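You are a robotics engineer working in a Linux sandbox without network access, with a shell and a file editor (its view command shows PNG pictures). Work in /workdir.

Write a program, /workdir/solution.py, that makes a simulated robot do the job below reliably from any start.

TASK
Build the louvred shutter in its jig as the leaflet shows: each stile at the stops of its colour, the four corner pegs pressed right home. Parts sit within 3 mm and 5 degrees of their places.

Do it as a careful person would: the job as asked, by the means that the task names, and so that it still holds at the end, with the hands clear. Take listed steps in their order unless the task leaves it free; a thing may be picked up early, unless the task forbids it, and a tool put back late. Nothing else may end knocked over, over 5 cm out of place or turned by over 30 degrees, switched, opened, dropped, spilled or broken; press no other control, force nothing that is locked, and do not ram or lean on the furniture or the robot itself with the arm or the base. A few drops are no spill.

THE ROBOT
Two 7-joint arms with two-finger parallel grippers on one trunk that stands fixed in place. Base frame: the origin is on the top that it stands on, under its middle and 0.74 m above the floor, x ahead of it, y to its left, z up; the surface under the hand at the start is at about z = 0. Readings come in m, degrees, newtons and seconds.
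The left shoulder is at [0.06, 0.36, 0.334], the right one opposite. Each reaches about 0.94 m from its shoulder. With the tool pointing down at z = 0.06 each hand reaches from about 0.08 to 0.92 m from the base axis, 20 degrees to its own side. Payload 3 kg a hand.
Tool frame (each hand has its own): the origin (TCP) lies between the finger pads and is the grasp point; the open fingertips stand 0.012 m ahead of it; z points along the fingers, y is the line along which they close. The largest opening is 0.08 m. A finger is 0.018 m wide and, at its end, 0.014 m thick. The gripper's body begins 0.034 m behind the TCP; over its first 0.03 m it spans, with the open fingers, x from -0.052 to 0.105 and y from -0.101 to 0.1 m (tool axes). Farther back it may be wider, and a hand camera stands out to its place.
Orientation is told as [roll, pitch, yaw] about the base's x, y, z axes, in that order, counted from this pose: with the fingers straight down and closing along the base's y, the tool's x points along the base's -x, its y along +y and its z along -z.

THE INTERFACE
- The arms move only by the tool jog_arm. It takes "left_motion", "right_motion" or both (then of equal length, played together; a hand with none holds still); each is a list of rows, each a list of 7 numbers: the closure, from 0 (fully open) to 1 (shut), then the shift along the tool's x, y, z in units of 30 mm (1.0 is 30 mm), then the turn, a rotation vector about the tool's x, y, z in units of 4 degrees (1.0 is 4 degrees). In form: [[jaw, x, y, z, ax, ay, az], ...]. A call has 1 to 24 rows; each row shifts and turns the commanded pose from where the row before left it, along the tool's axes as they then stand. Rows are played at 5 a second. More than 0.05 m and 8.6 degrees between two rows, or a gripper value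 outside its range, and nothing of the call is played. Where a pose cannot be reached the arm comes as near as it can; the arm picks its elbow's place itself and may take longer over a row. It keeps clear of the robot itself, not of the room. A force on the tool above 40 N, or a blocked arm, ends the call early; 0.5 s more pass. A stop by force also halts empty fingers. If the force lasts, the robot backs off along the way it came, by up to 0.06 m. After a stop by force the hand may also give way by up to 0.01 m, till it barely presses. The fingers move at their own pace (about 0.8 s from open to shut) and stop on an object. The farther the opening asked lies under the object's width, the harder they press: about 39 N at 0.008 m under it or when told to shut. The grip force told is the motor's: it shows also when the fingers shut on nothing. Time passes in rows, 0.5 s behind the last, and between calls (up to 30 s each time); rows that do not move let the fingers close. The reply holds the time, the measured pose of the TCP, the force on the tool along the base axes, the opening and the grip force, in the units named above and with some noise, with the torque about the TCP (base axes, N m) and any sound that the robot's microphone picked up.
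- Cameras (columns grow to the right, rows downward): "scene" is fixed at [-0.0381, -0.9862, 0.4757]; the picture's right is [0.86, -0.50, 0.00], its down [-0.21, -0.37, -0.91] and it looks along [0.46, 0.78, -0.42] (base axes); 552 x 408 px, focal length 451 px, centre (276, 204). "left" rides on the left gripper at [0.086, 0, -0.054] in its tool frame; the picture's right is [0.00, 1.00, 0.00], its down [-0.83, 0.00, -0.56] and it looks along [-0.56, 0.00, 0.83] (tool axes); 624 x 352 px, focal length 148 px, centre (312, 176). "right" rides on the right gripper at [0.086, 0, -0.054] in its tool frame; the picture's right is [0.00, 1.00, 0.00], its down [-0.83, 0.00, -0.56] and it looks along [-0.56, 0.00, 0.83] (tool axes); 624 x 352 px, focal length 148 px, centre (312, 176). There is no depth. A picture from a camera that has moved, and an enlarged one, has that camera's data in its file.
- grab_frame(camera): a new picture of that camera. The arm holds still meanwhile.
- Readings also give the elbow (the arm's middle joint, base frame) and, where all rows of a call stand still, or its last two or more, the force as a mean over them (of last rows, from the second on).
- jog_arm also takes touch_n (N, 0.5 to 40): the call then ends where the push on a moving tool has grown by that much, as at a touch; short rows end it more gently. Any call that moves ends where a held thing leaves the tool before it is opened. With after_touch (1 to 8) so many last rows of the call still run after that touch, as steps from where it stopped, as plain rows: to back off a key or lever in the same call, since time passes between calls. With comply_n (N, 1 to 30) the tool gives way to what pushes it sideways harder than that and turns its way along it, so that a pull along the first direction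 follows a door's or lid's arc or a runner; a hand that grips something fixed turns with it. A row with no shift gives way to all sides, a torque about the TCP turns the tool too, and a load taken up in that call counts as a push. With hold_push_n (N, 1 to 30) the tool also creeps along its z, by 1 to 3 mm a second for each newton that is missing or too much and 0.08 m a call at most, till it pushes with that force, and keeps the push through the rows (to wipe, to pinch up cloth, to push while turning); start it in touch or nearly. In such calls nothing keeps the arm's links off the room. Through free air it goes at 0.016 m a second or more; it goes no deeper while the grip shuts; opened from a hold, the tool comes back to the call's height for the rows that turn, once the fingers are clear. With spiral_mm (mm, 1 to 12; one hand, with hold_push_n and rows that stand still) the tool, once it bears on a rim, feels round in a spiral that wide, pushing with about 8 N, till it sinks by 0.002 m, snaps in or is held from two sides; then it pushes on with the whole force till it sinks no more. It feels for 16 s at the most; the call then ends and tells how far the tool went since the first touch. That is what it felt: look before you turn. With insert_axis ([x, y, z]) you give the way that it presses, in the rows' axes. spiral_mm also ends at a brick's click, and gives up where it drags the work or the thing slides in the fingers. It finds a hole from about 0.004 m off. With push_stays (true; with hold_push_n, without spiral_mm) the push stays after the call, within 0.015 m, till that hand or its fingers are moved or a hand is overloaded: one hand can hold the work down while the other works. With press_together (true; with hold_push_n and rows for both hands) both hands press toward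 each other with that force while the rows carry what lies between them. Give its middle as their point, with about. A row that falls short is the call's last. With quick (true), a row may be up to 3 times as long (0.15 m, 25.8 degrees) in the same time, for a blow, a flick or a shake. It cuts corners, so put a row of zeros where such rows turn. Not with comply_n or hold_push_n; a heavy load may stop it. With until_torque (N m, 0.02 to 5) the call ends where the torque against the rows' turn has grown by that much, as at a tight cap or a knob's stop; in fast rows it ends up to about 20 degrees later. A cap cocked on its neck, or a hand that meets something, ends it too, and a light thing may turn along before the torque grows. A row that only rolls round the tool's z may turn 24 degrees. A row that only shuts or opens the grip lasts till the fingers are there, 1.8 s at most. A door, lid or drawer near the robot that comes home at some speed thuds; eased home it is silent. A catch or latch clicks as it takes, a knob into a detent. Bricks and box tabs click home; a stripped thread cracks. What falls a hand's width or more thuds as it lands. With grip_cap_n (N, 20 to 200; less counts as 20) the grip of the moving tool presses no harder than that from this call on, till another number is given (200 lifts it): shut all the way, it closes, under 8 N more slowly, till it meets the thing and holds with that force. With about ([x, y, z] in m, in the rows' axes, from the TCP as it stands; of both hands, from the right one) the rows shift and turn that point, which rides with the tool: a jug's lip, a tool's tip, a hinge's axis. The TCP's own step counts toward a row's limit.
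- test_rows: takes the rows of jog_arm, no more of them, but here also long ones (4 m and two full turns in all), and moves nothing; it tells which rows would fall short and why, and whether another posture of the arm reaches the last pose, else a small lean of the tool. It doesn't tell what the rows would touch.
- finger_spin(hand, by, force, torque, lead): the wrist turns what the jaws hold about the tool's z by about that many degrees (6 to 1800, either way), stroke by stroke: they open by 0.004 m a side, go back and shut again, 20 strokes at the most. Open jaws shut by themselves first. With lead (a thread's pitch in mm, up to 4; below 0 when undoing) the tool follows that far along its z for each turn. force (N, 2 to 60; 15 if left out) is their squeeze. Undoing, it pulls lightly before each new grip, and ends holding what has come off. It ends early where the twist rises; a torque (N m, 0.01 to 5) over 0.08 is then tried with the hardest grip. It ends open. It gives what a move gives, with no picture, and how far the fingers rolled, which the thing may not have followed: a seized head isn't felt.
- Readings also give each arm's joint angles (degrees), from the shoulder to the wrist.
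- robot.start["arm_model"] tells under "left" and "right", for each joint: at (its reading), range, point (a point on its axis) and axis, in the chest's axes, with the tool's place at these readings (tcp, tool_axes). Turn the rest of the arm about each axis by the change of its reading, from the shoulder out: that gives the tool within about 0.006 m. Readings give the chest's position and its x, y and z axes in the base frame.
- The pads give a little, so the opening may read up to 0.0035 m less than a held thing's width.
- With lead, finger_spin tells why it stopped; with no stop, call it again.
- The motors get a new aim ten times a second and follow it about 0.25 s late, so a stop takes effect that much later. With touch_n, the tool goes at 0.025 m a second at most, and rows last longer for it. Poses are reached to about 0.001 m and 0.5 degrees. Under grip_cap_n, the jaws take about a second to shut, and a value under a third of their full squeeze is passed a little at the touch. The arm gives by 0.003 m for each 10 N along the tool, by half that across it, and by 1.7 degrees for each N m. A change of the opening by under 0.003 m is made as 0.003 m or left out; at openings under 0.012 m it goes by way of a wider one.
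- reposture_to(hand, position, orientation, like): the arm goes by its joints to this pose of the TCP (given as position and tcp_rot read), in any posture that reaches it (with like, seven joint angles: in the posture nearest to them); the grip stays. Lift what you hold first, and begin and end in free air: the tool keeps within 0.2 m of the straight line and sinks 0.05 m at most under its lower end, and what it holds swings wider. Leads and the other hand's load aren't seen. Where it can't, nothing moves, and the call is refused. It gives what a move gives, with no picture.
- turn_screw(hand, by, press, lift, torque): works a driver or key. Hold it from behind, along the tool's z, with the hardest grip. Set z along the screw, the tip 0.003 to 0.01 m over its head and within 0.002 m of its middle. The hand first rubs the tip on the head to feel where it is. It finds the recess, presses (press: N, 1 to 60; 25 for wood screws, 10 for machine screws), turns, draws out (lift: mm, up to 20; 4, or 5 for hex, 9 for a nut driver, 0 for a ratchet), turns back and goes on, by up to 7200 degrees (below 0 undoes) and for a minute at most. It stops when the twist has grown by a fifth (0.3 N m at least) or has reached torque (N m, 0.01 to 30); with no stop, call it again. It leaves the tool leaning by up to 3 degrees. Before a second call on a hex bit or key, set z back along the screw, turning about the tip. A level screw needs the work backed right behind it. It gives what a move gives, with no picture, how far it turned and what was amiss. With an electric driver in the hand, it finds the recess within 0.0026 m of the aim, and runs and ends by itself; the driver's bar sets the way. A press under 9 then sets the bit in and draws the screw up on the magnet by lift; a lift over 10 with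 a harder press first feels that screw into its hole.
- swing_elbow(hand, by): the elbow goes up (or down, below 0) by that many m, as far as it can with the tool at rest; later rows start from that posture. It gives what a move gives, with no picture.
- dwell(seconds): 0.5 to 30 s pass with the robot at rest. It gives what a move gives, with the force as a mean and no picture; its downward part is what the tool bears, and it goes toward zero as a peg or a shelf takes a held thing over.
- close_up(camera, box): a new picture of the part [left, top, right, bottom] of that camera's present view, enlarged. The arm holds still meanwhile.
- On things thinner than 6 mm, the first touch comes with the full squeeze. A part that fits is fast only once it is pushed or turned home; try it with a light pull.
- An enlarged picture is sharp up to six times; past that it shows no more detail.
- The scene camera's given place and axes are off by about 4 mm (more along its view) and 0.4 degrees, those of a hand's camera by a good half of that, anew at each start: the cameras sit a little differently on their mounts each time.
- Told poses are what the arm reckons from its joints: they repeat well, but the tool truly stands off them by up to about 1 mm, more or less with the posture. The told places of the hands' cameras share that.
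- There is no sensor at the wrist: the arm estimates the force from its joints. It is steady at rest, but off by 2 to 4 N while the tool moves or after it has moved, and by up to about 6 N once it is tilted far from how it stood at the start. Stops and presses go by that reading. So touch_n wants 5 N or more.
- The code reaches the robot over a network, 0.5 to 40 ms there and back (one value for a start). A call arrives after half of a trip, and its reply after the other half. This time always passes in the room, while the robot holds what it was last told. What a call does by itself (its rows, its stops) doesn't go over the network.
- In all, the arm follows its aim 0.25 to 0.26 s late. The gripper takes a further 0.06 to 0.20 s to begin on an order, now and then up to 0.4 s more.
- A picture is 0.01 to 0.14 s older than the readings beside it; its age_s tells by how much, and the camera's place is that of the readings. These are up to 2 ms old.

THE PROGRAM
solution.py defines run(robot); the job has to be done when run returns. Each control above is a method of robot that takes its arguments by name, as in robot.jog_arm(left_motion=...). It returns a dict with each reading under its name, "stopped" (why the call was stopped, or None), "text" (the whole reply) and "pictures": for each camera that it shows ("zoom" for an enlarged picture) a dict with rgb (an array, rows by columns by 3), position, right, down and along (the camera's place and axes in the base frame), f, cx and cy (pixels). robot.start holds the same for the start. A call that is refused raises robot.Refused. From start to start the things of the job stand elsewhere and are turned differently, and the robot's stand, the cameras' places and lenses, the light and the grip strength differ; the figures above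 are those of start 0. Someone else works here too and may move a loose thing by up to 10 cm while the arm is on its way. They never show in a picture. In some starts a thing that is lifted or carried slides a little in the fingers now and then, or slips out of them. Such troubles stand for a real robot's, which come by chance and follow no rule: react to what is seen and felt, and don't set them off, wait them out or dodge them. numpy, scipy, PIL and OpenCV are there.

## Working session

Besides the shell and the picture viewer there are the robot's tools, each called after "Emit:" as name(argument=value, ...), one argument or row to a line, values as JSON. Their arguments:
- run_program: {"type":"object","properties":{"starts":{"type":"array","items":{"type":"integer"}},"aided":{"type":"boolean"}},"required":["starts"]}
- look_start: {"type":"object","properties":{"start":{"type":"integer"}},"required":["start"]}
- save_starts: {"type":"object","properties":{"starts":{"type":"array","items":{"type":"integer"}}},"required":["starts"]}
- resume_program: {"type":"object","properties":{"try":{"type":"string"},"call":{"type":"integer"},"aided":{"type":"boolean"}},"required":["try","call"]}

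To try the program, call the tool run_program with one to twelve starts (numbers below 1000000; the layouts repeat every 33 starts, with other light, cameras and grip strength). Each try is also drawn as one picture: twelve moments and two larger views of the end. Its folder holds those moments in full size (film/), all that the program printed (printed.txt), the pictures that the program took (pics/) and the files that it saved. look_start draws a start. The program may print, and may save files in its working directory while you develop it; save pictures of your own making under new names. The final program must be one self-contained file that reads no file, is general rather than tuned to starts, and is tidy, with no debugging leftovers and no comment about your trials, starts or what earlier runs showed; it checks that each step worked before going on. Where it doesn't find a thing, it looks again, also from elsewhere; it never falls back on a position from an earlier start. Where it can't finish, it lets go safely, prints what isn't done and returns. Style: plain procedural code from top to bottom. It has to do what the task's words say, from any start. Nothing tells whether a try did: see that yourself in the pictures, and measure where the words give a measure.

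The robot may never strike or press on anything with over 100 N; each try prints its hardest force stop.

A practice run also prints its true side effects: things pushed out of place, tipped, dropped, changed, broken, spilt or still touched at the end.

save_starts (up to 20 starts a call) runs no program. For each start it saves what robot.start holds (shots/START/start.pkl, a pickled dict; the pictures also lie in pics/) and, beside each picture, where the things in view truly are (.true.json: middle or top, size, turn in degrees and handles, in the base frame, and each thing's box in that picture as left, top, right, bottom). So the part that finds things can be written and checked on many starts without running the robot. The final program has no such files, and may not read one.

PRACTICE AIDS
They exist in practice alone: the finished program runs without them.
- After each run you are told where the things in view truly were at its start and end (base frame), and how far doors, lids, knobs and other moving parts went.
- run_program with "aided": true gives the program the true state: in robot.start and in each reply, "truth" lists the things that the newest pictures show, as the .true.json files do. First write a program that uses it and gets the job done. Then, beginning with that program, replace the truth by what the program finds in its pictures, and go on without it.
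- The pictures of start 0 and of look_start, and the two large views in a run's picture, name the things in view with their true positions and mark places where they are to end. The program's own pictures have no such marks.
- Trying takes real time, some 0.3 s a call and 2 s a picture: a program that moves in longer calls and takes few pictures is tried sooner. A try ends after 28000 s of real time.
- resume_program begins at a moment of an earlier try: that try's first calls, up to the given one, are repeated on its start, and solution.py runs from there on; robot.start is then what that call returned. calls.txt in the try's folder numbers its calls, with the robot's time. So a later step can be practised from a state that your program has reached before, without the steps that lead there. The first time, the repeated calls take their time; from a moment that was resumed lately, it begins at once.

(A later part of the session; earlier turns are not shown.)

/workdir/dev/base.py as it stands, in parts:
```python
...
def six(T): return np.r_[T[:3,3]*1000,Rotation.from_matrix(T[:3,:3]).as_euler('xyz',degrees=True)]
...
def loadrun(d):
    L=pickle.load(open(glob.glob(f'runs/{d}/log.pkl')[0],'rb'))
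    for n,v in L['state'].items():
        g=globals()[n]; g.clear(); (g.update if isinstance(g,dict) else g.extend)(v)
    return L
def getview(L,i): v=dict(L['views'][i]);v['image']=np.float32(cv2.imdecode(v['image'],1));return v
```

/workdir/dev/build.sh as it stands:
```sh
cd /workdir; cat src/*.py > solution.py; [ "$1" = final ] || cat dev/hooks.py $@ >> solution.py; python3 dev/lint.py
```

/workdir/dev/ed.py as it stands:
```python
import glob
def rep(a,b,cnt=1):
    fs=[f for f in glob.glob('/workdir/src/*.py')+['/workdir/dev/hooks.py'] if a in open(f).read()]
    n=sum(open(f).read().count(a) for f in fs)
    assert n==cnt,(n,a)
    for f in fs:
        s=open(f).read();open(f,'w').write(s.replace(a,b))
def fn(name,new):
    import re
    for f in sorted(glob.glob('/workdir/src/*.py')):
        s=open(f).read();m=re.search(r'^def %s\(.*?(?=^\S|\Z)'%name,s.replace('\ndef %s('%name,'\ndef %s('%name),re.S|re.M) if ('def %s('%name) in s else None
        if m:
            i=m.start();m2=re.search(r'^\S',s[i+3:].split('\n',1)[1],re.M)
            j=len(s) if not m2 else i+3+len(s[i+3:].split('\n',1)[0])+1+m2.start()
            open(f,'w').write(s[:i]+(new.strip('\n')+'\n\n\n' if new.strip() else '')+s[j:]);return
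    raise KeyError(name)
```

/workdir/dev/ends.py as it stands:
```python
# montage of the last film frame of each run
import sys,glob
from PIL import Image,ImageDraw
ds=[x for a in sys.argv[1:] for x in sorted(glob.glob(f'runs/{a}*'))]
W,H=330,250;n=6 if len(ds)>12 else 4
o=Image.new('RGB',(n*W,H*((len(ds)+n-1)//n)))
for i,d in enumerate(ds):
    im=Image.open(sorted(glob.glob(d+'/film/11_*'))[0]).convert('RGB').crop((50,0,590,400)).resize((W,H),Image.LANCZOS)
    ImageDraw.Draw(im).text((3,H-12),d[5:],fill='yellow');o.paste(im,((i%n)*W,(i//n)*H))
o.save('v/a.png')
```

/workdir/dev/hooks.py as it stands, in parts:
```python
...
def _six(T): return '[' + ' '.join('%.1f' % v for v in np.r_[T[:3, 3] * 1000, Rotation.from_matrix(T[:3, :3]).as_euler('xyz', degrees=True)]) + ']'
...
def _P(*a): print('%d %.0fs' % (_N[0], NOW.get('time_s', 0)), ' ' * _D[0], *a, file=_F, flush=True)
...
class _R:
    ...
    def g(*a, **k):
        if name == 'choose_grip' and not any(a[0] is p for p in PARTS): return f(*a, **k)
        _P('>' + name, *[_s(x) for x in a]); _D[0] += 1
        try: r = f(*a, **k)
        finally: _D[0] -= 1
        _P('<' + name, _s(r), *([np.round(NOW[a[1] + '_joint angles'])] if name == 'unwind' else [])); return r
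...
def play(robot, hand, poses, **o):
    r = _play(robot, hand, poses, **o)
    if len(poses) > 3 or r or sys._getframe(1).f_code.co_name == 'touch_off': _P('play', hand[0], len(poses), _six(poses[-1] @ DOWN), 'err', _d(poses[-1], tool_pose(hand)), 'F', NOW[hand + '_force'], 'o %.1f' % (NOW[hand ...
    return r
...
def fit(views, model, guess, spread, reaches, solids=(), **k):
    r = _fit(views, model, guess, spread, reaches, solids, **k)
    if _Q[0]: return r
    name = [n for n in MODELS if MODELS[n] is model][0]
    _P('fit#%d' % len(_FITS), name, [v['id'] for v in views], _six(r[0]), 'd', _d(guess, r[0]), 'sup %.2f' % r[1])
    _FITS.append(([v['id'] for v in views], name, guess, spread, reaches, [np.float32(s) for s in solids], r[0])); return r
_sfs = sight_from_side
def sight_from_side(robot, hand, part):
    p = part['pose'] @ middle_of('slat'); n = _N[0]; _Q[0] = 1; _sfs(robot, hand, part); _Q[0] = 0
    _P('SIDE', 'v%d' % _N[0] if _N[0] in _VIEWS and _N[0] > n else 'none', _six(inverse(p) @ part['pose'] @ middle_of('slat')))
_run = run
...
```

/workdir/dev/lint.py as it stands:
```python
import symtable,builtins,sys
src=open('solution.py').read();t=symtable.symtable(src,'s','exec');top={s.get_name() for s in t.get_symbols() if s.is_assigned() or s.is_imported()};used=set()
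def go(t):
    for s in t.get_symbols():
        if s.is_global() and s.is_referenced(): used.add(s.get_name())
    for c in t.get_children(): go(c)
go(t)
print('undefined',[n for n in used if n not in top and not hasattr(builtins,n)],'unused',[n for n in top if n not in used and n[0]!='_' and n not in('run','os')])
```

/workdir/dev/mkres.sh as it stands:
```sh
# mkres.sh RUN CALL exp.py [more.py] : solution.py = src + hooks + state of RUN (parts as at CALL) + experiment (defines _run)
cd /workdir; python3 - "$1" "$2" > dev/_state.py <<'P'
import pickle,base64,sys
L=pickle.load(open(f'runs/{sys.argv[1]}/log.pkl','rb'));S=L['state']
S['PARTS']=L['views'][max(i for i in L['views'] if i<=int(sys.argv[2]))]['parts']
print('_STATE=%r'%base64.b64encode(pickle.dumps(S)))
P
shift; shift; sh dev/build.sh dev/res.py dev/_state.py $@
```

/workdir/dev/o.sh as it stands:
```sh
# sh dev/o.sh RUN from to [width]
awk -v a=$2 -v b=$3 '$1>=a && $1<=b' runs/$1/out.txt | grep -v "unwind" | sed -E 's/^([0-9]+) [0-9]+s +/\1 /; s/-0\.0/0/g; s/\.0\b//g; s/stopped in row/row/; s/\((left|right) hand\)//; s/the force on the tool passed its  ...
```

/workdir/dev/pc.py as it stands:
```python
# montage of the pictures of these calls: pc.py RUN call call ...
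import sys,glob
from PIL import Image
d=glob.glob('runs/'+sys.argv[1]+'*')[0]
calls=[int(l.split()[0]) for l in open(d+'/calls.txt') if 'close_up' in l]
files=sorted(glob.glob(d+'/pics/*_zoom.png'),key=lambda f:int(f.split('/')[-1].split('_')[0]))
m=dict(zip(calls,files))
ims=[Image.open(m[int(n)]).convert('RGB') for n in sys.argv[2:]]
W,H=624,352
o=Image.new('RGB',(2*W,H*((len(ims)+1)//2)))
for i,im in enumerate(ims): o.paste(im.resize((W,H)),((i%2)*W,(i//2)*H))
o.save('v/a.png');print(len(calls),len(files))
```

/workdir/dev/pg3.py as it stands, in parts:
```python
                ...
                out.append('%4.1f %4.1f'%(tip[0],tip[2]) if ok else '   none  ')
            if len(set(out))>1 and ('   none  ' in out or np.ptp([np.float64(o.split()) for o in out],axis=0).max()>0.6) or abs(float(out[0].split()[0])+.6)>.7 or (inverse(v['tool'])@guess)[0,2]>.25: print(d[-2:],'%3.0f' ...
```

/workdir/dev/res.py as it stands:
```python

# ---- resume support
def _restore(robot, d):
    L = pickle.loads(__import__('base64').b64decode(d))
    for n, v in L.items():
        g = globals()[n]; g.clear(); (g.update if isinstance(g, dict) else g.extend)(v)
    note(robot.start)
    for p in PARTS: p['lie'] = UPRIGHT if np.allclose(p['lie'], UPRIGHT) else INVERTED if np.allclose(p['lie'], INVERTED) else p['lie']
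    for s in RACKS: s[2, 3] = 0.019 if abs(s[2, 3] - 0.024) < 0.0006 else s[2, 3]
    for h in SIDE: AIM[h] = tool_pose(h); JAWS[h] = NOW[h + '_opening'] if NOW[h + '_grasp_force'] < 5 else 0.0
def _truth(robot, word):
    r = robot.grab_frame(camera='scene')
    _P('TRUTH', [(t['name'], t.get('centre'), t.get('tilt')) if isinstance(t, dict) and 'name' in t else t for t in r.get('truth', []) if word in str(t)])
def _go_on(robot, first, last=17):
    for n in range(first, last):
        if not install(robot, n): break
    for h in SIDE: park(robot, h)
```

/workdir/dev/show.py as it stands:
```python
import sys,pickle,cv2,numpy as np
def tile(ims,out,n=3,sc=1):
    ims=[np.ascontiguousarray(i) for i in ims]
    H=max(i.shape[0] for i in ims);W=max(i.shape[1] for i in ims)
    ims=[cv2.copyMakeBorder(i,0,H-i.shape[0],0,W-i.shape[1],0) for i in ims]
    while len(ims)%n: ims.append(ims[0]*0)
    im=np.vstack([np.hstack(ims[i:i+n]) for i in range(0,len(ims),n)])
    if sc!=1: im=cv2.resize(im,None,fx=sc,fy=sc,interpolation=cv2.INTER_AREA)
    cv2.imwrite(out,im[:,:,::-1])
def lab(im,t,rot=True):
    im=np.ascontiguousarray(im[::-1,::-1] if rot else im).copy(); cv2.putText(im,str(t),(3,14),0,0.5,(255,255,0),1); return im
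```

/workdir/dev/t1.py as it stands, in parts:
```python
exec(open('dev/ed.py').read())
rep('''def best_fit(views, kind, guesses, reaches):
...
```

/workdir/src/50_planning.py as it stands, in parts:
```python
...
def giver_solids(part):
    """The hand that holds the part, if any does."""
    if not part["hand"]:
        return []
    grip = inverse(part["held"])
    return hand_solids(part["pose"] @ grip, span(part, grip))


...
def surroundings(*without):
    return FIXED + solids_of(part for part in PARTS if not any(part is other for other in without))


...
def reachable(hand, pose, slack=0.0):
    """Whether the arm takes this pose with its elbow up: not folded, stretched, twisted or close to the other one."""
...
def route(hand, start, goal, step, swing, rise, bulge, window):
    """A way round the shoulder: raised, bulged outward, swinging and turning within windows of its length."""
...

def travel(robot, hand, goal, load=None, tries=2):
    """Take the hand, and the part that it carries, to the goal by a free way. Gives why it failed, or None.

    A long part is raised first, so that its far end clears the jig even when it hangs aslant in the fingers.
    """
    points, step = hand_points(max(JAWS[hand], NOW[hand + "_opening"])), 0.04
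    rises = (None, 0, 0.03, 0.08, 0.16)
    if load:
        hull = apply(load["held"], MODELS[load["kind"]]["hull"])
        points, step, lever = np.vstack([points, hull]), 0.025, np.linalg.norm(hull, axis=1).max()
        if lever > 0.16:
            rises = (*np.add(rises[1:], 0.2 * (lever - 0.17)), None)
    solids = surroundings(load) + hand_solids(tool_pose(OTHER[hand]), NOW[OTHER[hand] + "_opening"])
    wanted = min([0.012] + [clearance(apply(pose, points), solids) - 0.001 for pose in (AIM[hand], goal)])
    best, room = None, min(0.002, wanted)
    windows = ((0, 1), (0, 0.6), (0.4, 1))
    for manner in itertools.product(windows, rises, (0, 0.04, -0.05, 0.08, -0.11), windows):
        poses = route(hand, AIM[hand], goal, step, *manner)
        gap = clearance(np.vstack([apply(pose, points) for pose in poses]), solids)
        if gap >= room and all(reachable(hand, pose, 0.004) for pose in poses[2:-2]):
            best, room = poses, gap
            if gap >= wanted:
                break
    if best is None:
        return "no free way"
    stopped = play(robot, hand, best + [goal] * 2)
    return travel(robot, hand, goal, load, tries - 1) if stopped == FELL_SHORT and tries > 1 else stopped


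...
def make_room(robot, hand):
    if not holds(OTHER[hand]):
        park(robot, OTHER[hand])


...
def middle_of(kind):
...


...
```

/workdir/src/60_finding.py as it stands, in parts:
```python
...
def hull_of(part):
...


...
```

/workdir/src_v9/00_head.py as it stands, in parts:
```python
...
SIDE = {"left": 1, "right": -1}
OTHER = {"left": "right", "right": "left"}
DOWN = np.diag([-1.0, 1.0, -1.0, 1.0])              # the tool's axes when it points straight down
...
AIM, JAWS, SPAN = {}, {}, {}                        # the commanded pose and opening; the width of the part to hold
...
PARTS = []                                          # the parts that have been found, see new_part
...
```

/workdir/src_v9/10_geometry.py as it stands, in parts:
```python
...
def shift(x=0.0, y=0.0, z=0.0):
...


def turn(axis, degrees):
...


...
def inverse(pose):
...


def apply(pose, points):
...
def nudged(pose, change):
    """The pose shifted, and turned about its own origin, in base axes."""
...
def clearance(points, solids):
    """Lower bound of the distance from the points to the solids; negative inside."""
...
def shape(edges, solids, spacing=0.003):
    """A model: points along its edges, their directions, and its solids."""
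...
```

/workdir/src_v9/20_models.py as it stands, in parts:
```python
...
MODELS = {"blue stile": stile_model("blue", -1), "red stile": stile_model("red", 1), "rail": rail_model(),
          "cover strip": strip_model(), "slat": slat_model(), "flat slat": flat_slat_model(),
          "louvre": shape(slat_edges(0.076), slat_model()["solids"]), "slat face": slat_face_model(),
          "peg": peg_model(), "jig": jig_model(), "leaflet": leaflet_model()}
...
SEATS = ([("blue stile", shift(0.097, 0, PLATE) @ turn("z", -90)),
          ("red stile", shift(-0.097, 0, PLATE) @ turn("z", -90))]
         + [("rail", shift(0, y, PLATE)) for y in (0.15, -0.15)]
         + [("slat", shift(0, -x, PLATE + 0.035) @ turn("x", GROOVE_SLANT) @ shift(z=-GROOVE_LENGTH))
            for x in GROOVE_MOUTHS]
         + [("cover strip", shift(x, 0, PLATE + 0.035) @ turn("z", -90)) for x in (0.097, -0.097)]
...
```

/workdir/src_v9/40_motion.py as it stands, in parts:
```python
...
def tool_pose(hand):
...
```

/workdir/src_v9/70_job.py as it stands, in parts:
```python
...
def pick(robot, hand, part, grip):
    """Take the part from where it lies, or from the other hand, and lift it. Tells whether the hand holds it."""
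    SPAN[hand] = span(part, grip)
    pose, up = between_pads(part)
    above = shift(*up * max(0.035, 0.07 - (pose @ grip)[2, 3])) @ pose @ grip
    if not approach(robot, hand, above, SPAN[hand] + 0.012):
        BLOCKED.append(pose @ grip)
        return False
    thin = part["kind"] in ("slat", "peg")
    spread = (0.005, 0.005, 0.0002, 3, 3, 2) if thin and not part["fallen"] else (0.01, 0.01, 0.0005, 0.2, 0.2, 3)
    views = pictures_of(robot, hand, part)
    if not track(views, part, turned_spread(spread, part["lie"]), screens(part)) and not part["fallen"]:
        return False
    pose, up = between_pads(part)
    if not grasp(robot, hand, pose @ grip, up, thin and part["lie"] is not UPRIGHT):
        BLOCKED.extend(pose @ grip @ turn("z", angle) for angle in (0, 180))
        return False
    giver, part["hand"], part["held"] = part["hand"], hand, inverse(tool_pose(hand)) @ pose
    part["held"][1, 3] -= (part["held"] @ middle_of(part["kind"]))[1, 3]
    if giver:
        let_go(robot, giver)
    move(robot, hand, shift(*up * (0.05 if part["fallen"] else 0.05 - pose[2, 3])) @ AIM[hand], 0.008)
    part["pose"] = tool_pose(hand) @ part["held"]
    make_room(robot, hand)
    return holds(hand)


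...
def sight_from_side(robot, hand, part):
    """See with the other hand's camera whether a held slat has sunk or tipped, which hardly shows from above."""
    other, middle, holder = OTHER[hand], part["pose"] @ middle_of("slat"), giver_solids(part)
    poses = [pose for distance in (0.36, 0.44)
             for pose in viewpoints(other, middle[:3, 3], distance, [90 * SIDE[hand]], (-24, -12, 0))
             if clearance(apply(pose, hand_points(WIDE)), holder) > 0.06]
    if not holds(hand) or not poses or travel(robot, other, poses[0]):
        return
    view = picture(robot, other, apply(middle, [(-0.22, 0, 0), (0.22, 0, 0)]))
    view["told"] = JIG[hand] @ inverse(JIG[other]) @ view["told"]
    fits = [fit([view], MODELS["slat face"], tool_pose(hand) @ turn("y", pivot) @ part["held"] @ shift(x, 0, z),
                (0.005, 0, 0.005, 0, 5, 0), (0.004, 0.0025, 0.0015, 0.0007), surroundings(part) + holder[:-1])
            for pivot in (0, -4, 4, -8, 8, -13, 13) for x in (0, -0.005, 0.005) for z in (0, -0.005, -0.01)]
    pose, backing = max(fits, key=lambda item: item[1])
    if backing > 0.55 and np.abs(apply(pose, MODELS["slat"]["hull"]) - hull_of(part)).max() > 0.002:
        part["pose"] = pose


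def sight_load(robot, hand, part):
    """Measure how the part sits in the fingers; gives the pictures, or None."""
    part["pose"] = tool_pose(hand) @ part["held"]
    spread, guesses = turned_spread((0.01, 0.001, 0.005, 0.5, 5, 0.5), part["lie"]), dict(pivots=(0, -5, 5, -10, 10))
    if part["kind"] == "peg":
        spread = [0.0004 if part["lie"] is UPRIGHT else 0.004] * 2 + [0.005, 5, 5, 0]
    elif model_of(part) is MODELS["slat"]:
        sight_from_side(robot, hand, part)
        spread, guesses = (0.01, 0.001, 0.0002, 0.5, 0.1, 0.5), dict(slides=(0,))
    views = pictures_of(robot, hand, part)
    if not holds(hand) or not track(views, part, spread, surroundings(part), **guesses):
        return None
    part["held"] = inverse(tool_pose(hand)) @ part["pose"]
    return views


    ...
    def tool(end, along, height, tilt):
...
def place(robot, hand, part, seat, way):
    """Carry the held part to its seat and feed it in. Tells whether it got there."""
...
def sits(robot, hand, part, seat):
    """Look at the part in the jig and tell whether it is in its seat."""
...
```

View /workdir/v/a.png

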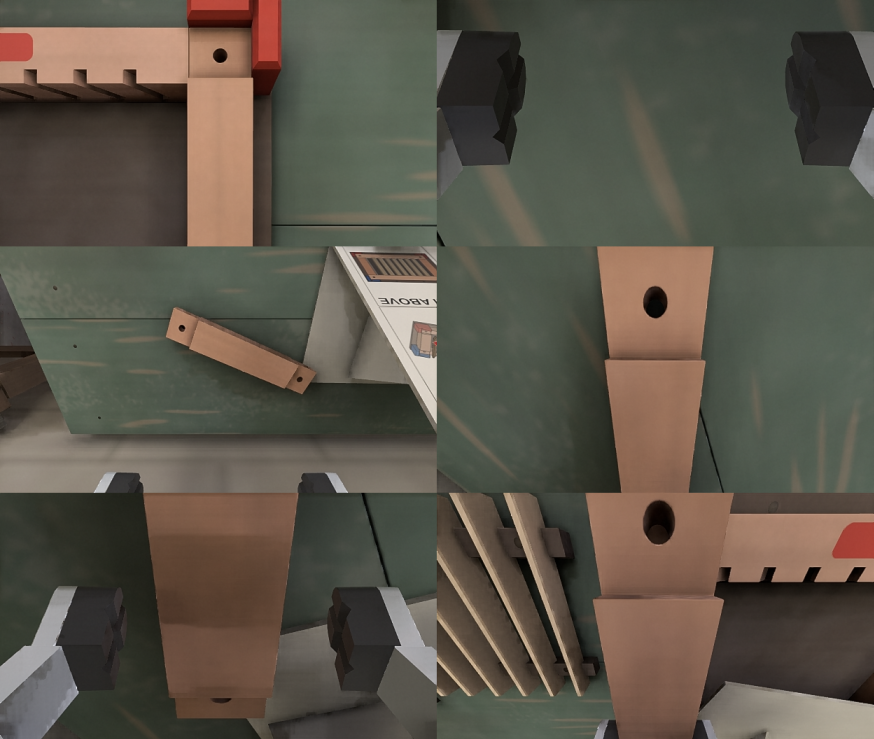

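```bash
cd /workdir && python3 - <<'E'
exec(open('dev/ed.py').read())
rep('''def travel(robot, hand, goal, load=None, tries=2):''','''def way_out(hand, pose, points, solids):
    """The pose alone, or, if the points are right up against something there, a short row from it to more room."""
    def gaps(row):
        return [clearance(apply(place, points), solids) for place in row]

    tight, rows = gaps([pose])[0], [[pose]]
    for angle in range(0, 360, 45) if tight < 0.005 else ():
        row = [shift(*turn("z", angle)[:3, 0] * distance) @ pose for distance in (0, 0.006, 0.02, 0.04, 0.05)]
        if min(gaps(row)) > tight - 0.001 and all(reachable(hand, shift(z=rise) @ row[-1]) for rise in (0, 0.06)):
            rows.append(row)
    return max(rows, key=lambda row: gaps(row)[-1] - 0.001 * len(row))


def travel(robot, hand, goal, load=None, tries=2):''')
rep('''    wanted = min([0.012] + [clearance(apply(pose, points), solids) - 0.001 for pose in (AIM[hand], goal)])
''','''    first, last = (way_out(hand, pose, points, solids) for pose in (AIM[hand], goal))
    wanted = min([0.012] + [clearance(apply(row[-1], points), solids) - 0.001 for row in (first, last)])
''')
rep('''route(hand, AIM[hand], goal, step, *manner)''','''route(hand, first[-1], last[-1], step, *manner)''')
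rep('''play(robot, hand, best + [goal] * 2)''','''play(robot, hand, first[1:] + best + last[::-1] + [goal])''')
E
cat >> dev/hooks.py <<'E'
_wo = way_out
def way_out(hand, pose, points, solids):
    r = _wo(hand, pose, points, solids); g = [clearance(apply(p, points), solids) for p in (pose, r[-1])]
    if g[0] < 0.005: _P('TIGHT', hand[0], _six(pose @ DOWN), np.round(1000 * (r[-1] - pose)[:2, 3]), np.round(np.array(g) * 1000, 1))
    return r
E
cat > /tmp/exp.py <<'E'
def _run(robot):
    _restore(robot, _STATE)
    _go_on(robot,3,5)
E
sh dev/mkres.sh 047_start151 217 /tmp/exp.py; sh dev/o.sh 047_start124 470 500 150 | grep -v "unwind\|settled" | tail -22
```

```text
undefined [] unused []
477 fit#158 slat [476, 477] [334.6 -77.4 65.6 -20.8 0 179.7] d (-0.8 -0.3 -0.1 0.1 0.1 -0.2) sup 0.72
477 fit#159 blue stile [476, 477] [432.1 30.2 11.9 0 0 -90] d (0.3 0.2 0.2 0 0 0) sup 0.67
477 fit#160 red stile [476, 477] [237.6 30.2 11.7 0 0 -90] d (-0.2 0.2 0.1 0 0 0) sup 0.93
478 play l 6 [335.9 -82 82.8 21.1 0 0] err (0.4 -0.4 0.2 -0.3 0 -0.3) F [0.1, 0.9, 0.9] o 5.3   
483 play l 9 [335.9 -77 69.7 21.1 0 0] err (-0.1 -1 3.7 0.2 -0.1 0.4) F [1.2, 0.9, 1.9] o 5.3 {'touch_n': 8} row 7 : TOUCH 
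484 play l 6 [333.9 -77.8 71.9 21.1 0 0] err (1.8 -0.8 1.5 0 -0.1 -0.1) F [6, -0.7, 2.3] o 5.3   
486 play l 6 [336.2 -79.7 71.1 21.1 0 0] err (0.4 0.5 1.8 0.4 -0.2 -0.2) F [0.1, 5.3, 5.9] o 5.3   
490 play l 12 [335.9 -87.4 96.8 21.1 0 0] err (0 0 -0.5 0 0 -0.3) F [0.3, 2.1, -0.8] o 5.3   
490 SIDE none [0 0 0 0 0 0]
492 fit#161 slat [491, 492] [335 -75.8 66.1 -21.1 -0.1 179.5] d (0.1 0.3 0.1 0 0.1 -0.2) sup 0.57
492 fit#162 blue stile [491, 492] [431.8 30.4 11.7 0 0 -90] d (-0.1 0.4 0 0 0 0) sup 0.72
492 fit#163 red stile [491, 492] [238 30.5 11.4 0 0 -89.8] d (0.1 0.5 -0.2 0 0 0.2) sup 0.94
493 play l 6 [335.8 -82.1 82.5 21.1 -0.1 0.1] err (0.6 0 -0.1 0.1 0.1 -0.4) F [0.5, 0.9, 1] o 5.3   
495 play l 9 [335.9 -77 69.4 21.1 -0.1 0.1] err (0.2 -0.3 -0.3 0 0.1 0) F [1.8, 0.5, 2.1] o 5.3 {'touch_n': 8}  
496 play l 4 [335.9 -77 69.4 21.1 -0.1 0.1] err (0.2 -0.3 -0.3 0 0.1 0) F [1.6, 0.1, 2.1] o 13.2   
497 play l 10 [335.8 -91.4 106.7 21.1 -0.1 0.1] err (-0.2 0 0.2 0 0.1 0) F [1, 1.7, 0.4] o 13.2   
497 <place True
497 >sits  left slat[334.9 -51.3 19.7 35 0 0] [0 -81.3 20.1 35 0 0]
498 play l 10 [374 -59.3 139.7 0 34 0] err (-0.1 0.3 0 0.1 -0.1 0.2) F [0.1, 2.6, 1] o 79.9   
500 fit#164 blue stile [499, 500] [432.1 30.6 11.9 0 0 -90] d (0.2 0.6 0.2 0 0 0) sup 0.63
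500 fit#165 red stile [499, 500] [237.5 30.5 11.8 0 0 -90] d (-0.4 0.5 0.2 0 0 0) sup 0.70
500 fit#166 louvre [499, 500] [334.8 -50 18.8 35 1 0.7] d (0 0.8 -1.1 0 1 0.7) sup 0.12
```

Emit:
resume_program(
  try="047_start151",
  call=213,
)

```text
start 151: the program ran to its end; ended at 425 s after 65 calls; force stops 0; side effects: none; picture: runs/048_start151/film.png
truly, at the start (base frame, m): front shutter stile middle [0.378, 0.339, 0.018], turned 1.0 degrees; cover strip middle [0.303, 0.425, 0.005], turned 1.0 degrees; shutter rail middle [0.433, -0.309, 0.023], turned -1.0 degrees; back shutter stile middle [0.282, 0.25, 0.018], turned -2.0 degrees; cover strip middle [0.441, 0.543, 0.005], turned 22.0 degrees; shutter rail middle [0.694, -0.347, 0.023], turned 160.0 degrees; louvre slat middle [0.29, -0.213, 0.023], turned -90.0 degrees; louvre slat middle [0.29, -0.247, 0.023], turned -90.0 degrees; louvre slat middle [0.29, -0.281, 0.023], turned -90.0 degrees; louvre slat middle [0.29, -0.315, 0.023], turned -90.0 degrees; louvre slat middle [0.29, -0.349, 0.023], turned -90.0 degrees; louvre slat middle [0.29, -0.383, 0.023], turned -90.0 degrees; louvre slat middle [0.29, -0.417, 0.023], turned -90.0 degrees; corner peg middle [0.267, -0.485, 0.034], turned -90.0 degrees; corner peg middle [0.309, -0.485, 0.034], turned -90.0 degrees; corner peg middle [0.351, -0.485, 0.034], turned -90.0 degrees
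truly, at the end (base frame, m): front shutter stile middle [0.238, 0.03, 0.03], turned -90.0 degrees; cover strip middle [0.303, 0.425, 0.005], turned 1.0 degrees; shutter rail middle [0.335, 0.18, 0.035], turned 90.0 degrees; back shutter stile middle [0.432, 0.03, 0.03], turned -90.0 degrees; cover strip middle [0.441, 0.543, 0.005], turned 22.0 degrees; shutter rail middle [0.335, -0.12, 0.035], turned 90.0 degrees; louvre slat middle [0.335, 0.132, 0.032], turned -90.0 degrees; louvre slat middle [0.29, -0.247, 0.023], turned -90.0 degrees; louvre slat middle [0.29, -0.281, 0.023], turned -90.0 degrees; louvre slat middle [0.29, -0.315, 0.023], turned -90.0 degrees; louvre slat middle [0.29, -0.349, 0.023], turned -90.0 degrees; louvre slat middle [0.29, -0.383, 0.023], turned -90.0 degrees; louvre slat middle [0.29, -0.417, 0.023], turned -90.0 degrees; corner peg middle [0.267, -0.485, 0.034], turned -90.0 degrees; corner peg middle [0.309, -0.485, 0.034], turned -90.0 degrees; corner peg middle [0.351, -0.485, 0.034], turned -90.0 degrees
```

```bash
cd /workdir && grep TIGHT runs/048_start151/out.txt; python3 dev/ends.py 048; cp v/a.png v/b.png; python3 dev/pc.py 047_start124 491 492 499 500; python3 - <<'E'
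import cv2,numpy as np
im=cv2.imread('/workdir/v/a.png');im=cv2.resize(im,None,fx=0.6,fy=0.6,interpolation=cv2.INTER_AREA);b=cv2.imread('/workdir/v/b.png')[:250,:330]
c=np.zeros((im.shape[0],330,3),np.uint8);c[:250]=b;cv2.imwrite('/workdir/v/a.png',np.hstack([im,c]))
E
sh dev/o.sh 047_start124 452 476 150 | grep "SIDE\|pick\|fit#\|choose" | cut -c1-130|tail -14
```

```text
12 329s    TIGHT r [610.9 -309.6 90.0 0.0 0.0 67.2] [  0. -50.] [-12.9  37.1]
284 284
458 <pick True
461 fit#156 flat slat [460, 461] [375.6 -12.5 192 44.5 -19.7 -179.4] d (-0.7 0.2 -0.3 0.5 -0.2 0.1) sup 0.92
461 >choose_grip slat[375.6 -12.5 192 44.5 -19.7 -179.4] [0 -81.3 20.1 35 0 0]
461 <choose_grip <left,[0 0 32 0 0 180],[0 0 0 0 0 180]>
461 >pick  left slat[375.6 -12.5 192 44.5 -19.7 -179.4] [0 0 32 0 0 180]
464 fit#157 slat [463, 464] [374.1 -10.8 190.8 44.5 -19.5 -179.6] d (-1.5 1.7 -1.3 -0.1 -0.2 -0.2) sup 0.92
474 <pick True
475 SIDE none [0 0 0 0 0 0]
```

View /workdir/v/a.png

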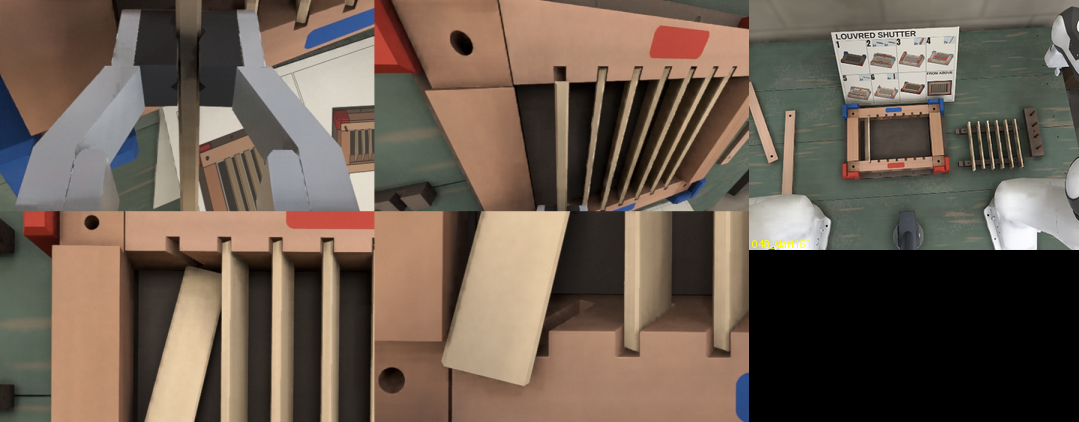

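```bash
cd /workdir && cat > dev/t21.py <<'E'
exec(open('dev/base.py').read())
import re
def T(v): return shift(*np.array(v[:3])/1000)@turn('xyz',v[3:])
for run,ids,g in (('047_start124',(476,477),[334.6,-77.4,65.6,-20.8,0,179.7]),('047_start124',(491,492),[335,-75.8,66.1,-21.1,-0.1,179.5]),('047_start124',(463,464),[374.1,-10.8,190.8,44.5,-19.5,-179.6])):
    L=loadrun(run);V=[getview(L,i) for i in ids];PARTS[:]=[p for p in V[0]['parts'] if not p['hand']];g=T(g);tool=V[0]['tool'];R=[]
    for pv in (0,-5,5,-10,10):
      for x in np.arange(-0.015,0.016,0.00375):
        p,s=fit(V,MODELS['slat'],tool@turn('y',pv)@inverse(tool)@g@shift(x),(0.01,0.001,0.0002,0.5,0.1,0.5),(0.0025,0.0015,0.0007,0.0005),surroundings())
        R.append((round(s,2),pv,round(x*1000),six(inverse(g)@p).round(1).tolist()))
    print(ids);[print('  ',r) for r in sorted(R)[::-1][:5]]
S=[]
for f in glob.glob('runs/04[1-7]_*/out.txt'):
    S+=[(float(m[2]),m[1]=='none',f[5:-8]) for m in re.finditer(r'SIDE (\w+) .*\n.*fit#\d+ slat .* sup ([\d.]+)',open(f).read())]
print(len(S),np.percentile([s[0] for s in S if not s[1]],(0,1,5,25,50)),[s for s in S if s[1]])
E
python3 dev/t21.py | sed 's/np.float64//g'
```

```text
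(476, 477)
   ((0.8), 5, -8, [-2.8, -0.0, -0.3, 0.1, -5.0, -0.1])
   ((0.78), 0, 15, [15.1, -0.0, 0.0, -0.0, -0.0, 0.0])
   ((0.78), 0, 0, [0.0, -0.0, 0.0, -0.0, -0.0, 0.0])
   ((0.74), 5, -4, [-1.8, -0.0, -0.2, 0.0, -5.0, -0.1])
   ((0.73), 5, 15, [17.6, -0.1, 1.5, 0.0, -5.0, -0.1])
(491, 492)
   ((0.84), -5, 0, [-2.0, -0.0, -0.0, -0.0, 5.0, 0.3])
   ((0.81), -10, -4, [-8.9, -0.0, 0.9, 0.0, 10.0, 0.4])
   ((0.8), -10, 4, [-3.4, -0.0, -0.1, 0.0, 10.0, 0.4])
   ((0.75), -5, -4, [-7.0, -0.1, 0.4, -0.0, 5.0, 0.3])
   ((0.59), 5, -4, [-1.2, -0.0, -0.2, -0.0, -5.0, -0.2])
(463, 464)
   ((0.87), 5, 15, [20.8, 0.0, 1.6, 0.0, -5.0, 0.1])
   ((0.84), 5, 11, [17.1, 0.0, 1.3, 0.0, -5.0, 0.1])
   ((0.83), 5, -8, [-2.3, 0.0, -0.4, 0.0, -5.0, 0.1])
   ((0.82), 0, 0, [-0.0, 0.0, 0.0, 0.1, -0.0, 0.0])
   ((0.8), 0, 15, [15.1, 0.0, 0.0, 0.1, -0.0, 0.0])
458 [0.   0.56 0.81 0.9  0.94] [(0.83, True, '047_start119'), (0.12, True, '043_start108'), (0.0, True, '043_start108'), (0.72, True, '047_start124'), (0.57, True, '047_start124'), (0.83, True, '042_start93')]
```

```bash
cd /workdir && python3 - <<'E'
exec(open('dev/ed.py').read())
rep('''    other, middle, holder = OTHER[hand], part["pose"] @ middle_of("slat"), giver_solids(part)
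''','''    part["pose"] = tool_pose(hand) @ part["held"]
    other, middle, holder = OTHER[hand], part["pose"] @ middle_of("slat"), giver_solids(part)
''')
rep('''- hull_of(part)).max() > 0.002:
        part["pose"] = pose


def sight_load(robot, hand, part):
    """Measure how the part sits in the fingers; gives the pictures, or None."""
    part["pose"] = tool_pose(hand) @ part["held"]
''','''- hull_of(part)).max() > 0.002:
        part["held"] = inverse(tool_pose(hand)) @ pose


def show_slat(robot, hand, part):
    """Have the held slat sighted from the side; a hand that leans into that view leans the other way meanwhile."""
    hover = AIM[hand]
    lean = np.arcsin(hover[1, 2])
    if lean * SIDE[hand] < 0:
        sight_from_side(robot, hand, part)
    elif not travel(robot, hand, nudged(hover, np.array([0, 0, 0.01, -2 * lean, 0, 0])), part):
        sight_from_side(robot, hand, part)
        make_room(robot, hand)
        travel(robot, hand, hover, part)


def sight_load(robot, hand, part):
    """Measure how the part sits in the fingers; gives the pictures, or None."""
''')
rep('''        sight_from_side(robot, hand, part)
        spread, guesses = (0.01, 0.001, 0.0002, 0.5, 0.1, 0.5), dict(slides=(0,))
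''','''        show_slat(robot, hand, part)
        spread, guesses = (0.01, 0.001, 0.0002, 0.5, 0.1, 0.5), dict(slides=(0,))
    part["pose"] = tool_pose(hand) @ part["held"]
''')
E
grep -n "def nudged" -A5 src/10_geometry.py; grep -n "def model_of" -A6 src/*.py; grep -n -B3 -A1 "'SIDE'" dev/hooks.py
```

```text
39:def nudged(pose, change):
40-    """The pose shifted, and turned about its own origin, in base axes."""
41-    moved = twist(change)
42-    moved[:3, 3] += pose[:3, 3]
43-    moved[:3, :3] = moved[:3, :3] @ pose[:3, :3]
44-    return moved
src/60_finding.py:56:def model_of(part):
src/60_finding.py-57-    return MODELS["flat slat" if part["kind"] == "slat" and part["lie"] is not UPRIGHT else part["kind"]]
src/60_finding.py-58-
src/60_finding.py-59-
src/60_finding.py-60-def new_part(kind, pose):
src/60_finding.py-61-    """lie: which side is up; fallen: it has left its first place; hand: what holds it; seat: which one it fills."""
src/60_finding.py-62-    return dict(kind=kind, pose=pose, lie=UPRIGHT, fallen=False, hand=None, seat=None)
65-_sfs = sight_from_side
66-def sight_from_side(robot, hand, part):
67-    p = part['pose'] @ middle_of('slat'); n = _N[0]; _Q[0] = 1; _sfs(robot, hand, part); _Q[0] = 0
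68:    _P('SIDE', 'v%d' % _N[0] if _N[0] in _VIEWS and _N[0] > n else 'none', _six(inverse(p) @ part['pose'] @ middle_of('slat')))
69-_run = run
```

```bash
cd /workdir && sed -i "67s/part\['pose'\]/part['held']/; 68s/part\['pose'\]/part['held']/" dev/hooks.py && cat > /tmp/exp.py <<'E'
def _run(robot):
    _restore(robot, _STATE)
    part=[p for p in PARTS if p['hand']][0]; SPAN['left']=SPAN['right']=0.006
    if place(robot,'left',part,SEATS[10][1],turn('z',180)):
        part.update(hand=None); sits(robot,'left',part,SEATS[10][1])
E
sh dev/mkres.sh 047_start124 476 /tmp/exp.py
```

```text
undefined [] unused []
```

Emit:
resume_program(
  try="047_start124",
  call=474,
)

```text
start 124: the program ran to its end; ended at 866 s after 15 calls; force stops 0; side effects: none; picture: runs/049_start124/film.png
truly, at the start (base frame, m): front shutter stile middle [0.38, 0.351, 0.018], turned 1.0 degrees; cover strip middle [0.295, 0.432, 0.005], turned -4.0 degrees; shutter rail middle [0.427, -0.293, 0.023], turned 6.0 degrees; back shutter stile middle [0.271, 0.269, 0.018], turned -5.0 degrees; cover strip middle [0.239, 0.522, 0.005], turned 172.0 degrees; shutter rail middle [0.642, -0.282, 0.023], turned 48.0 degrees; louvre slat middle [0.29, -0.213, 0.023], turned -90.0 degrees; louvre slat middle [0.29, -0.247, 0.023], turned -90.0 degrees; louvre slat middle [0.29, -0.281, 0.023], turned -90.0 degrees; louvre slat middle [0.29, -0.315, 0.023], turned -90.0 degrees; louvre slat middle [0.29, -0.349, 0.023], turned -90.0 degrees; louvre slat middle [0.29, -0.383, 0.023], turned -90.0 degrees; louvre slat middle [0.29, -0.417, 0.023], turned -90.0 degrees; corner peg middle [0.267, -0.485, 0.034], turned -90.0 degrees; corner peg middle [0.309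, -0.485, 0.034], turned -90.0 degrees; corner peg middle [0.351, -0.485, 0.034], turned -90.0 degrees
truly, at the end (base frame, m): front shutter stile middle [0.238, 0.03, 0.03], turned -90.0 degrees; cover strip middle [0.295, 0.432, 0.005], turned -4.0 degrees; shutter rail middle [0.335, 0.18, 0.035], turned 90.0 degrees; back shutter stile middle [0.432, 0.03, 0.03], turned -90.0 degrees; cover strip middle [0.239, 0.522, 0.005], turned 172.0 degrees; shutter rail middle [0.335, -0.12, 0.035], turned -90.0 degrees; louvre slat middle [0.335, 0.132, 0.032], turned -90.0 degrees; louvre slat middle [0.335, 0.1, 0.032], turned -90.0 degrees; louvre slat middle [0.335, -0.06, 0.032], turned -90.0 degrees; louvre slat middle [0.336, 0.068, 0.032], turned -90.0 degrees; louvre slat middle [0.335, 0.036, 0.032], turned -90.0 degrees; louvre slat middle [0.335, 0.004, 0.032], turned -90.0 degrees; louvre slat middle [0.336, -0.028, 0.032], turned -90.0 degrees; corner peg middle [0.267, -0.485, 0.034], turned -90.0 degrees; corner peg middle [0.309, -0.485, 0.034], turned -90.0 degrees; corner peg middle [0.351, -0.485, 0.034], turned -90.0 degrees
```

```bash
cd /workdir && sh dev/o.sh 049_start124 0 15 120 | grep "SIDE\|fit#\|<\|TOUCH"; sh dev/build.sh final; awk 'length>120' solution.py; sh dev/build.sh; rm -rf src_v9; cp -r src src_v9; python3 dev/ends.py 047
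```

```text
4 SIDE v4 [-4.7 0 -1.1 0 -0.2 0]
8 fit#0 slat [7, 8] [339.2 -76.3 65.3 -21 -0.2 -179.9] d (-0.3 -0.3 0 0.1 0.1 -0.2) sup 0.71
8 fit#1 blue stile [7, 8] [432 30.3 11.7 0 0 -90] d (0.1 0.2 0 0 0 0) sup 0.68
8 fit#2 red stile [7, 8] [237.4 30.2 11.7 0 0 -90] d (-0.5 0.2 0.1 0 0 0) sup 0.92
12 <place True
15 fit#3 blue stile [14, 15] [432.2 30.4 12 0 0 -90] d (0.4 0.4 0.3 0 0 0) sup 0.81
15 fit#4 red stile [14, 15] [237.5 30.3 11.9 0 0 -90] d (-0.3 0.4 0.3 0 0 0) sup 0.64
15 fit#5 louvre [14, 15] [334.9 -51.5 20.9 35 0 0] d (0 -0.6 0.8 0 0 0) sup 1.00
15 <sits True
undefined [] unused []
undefined [] unused []
```

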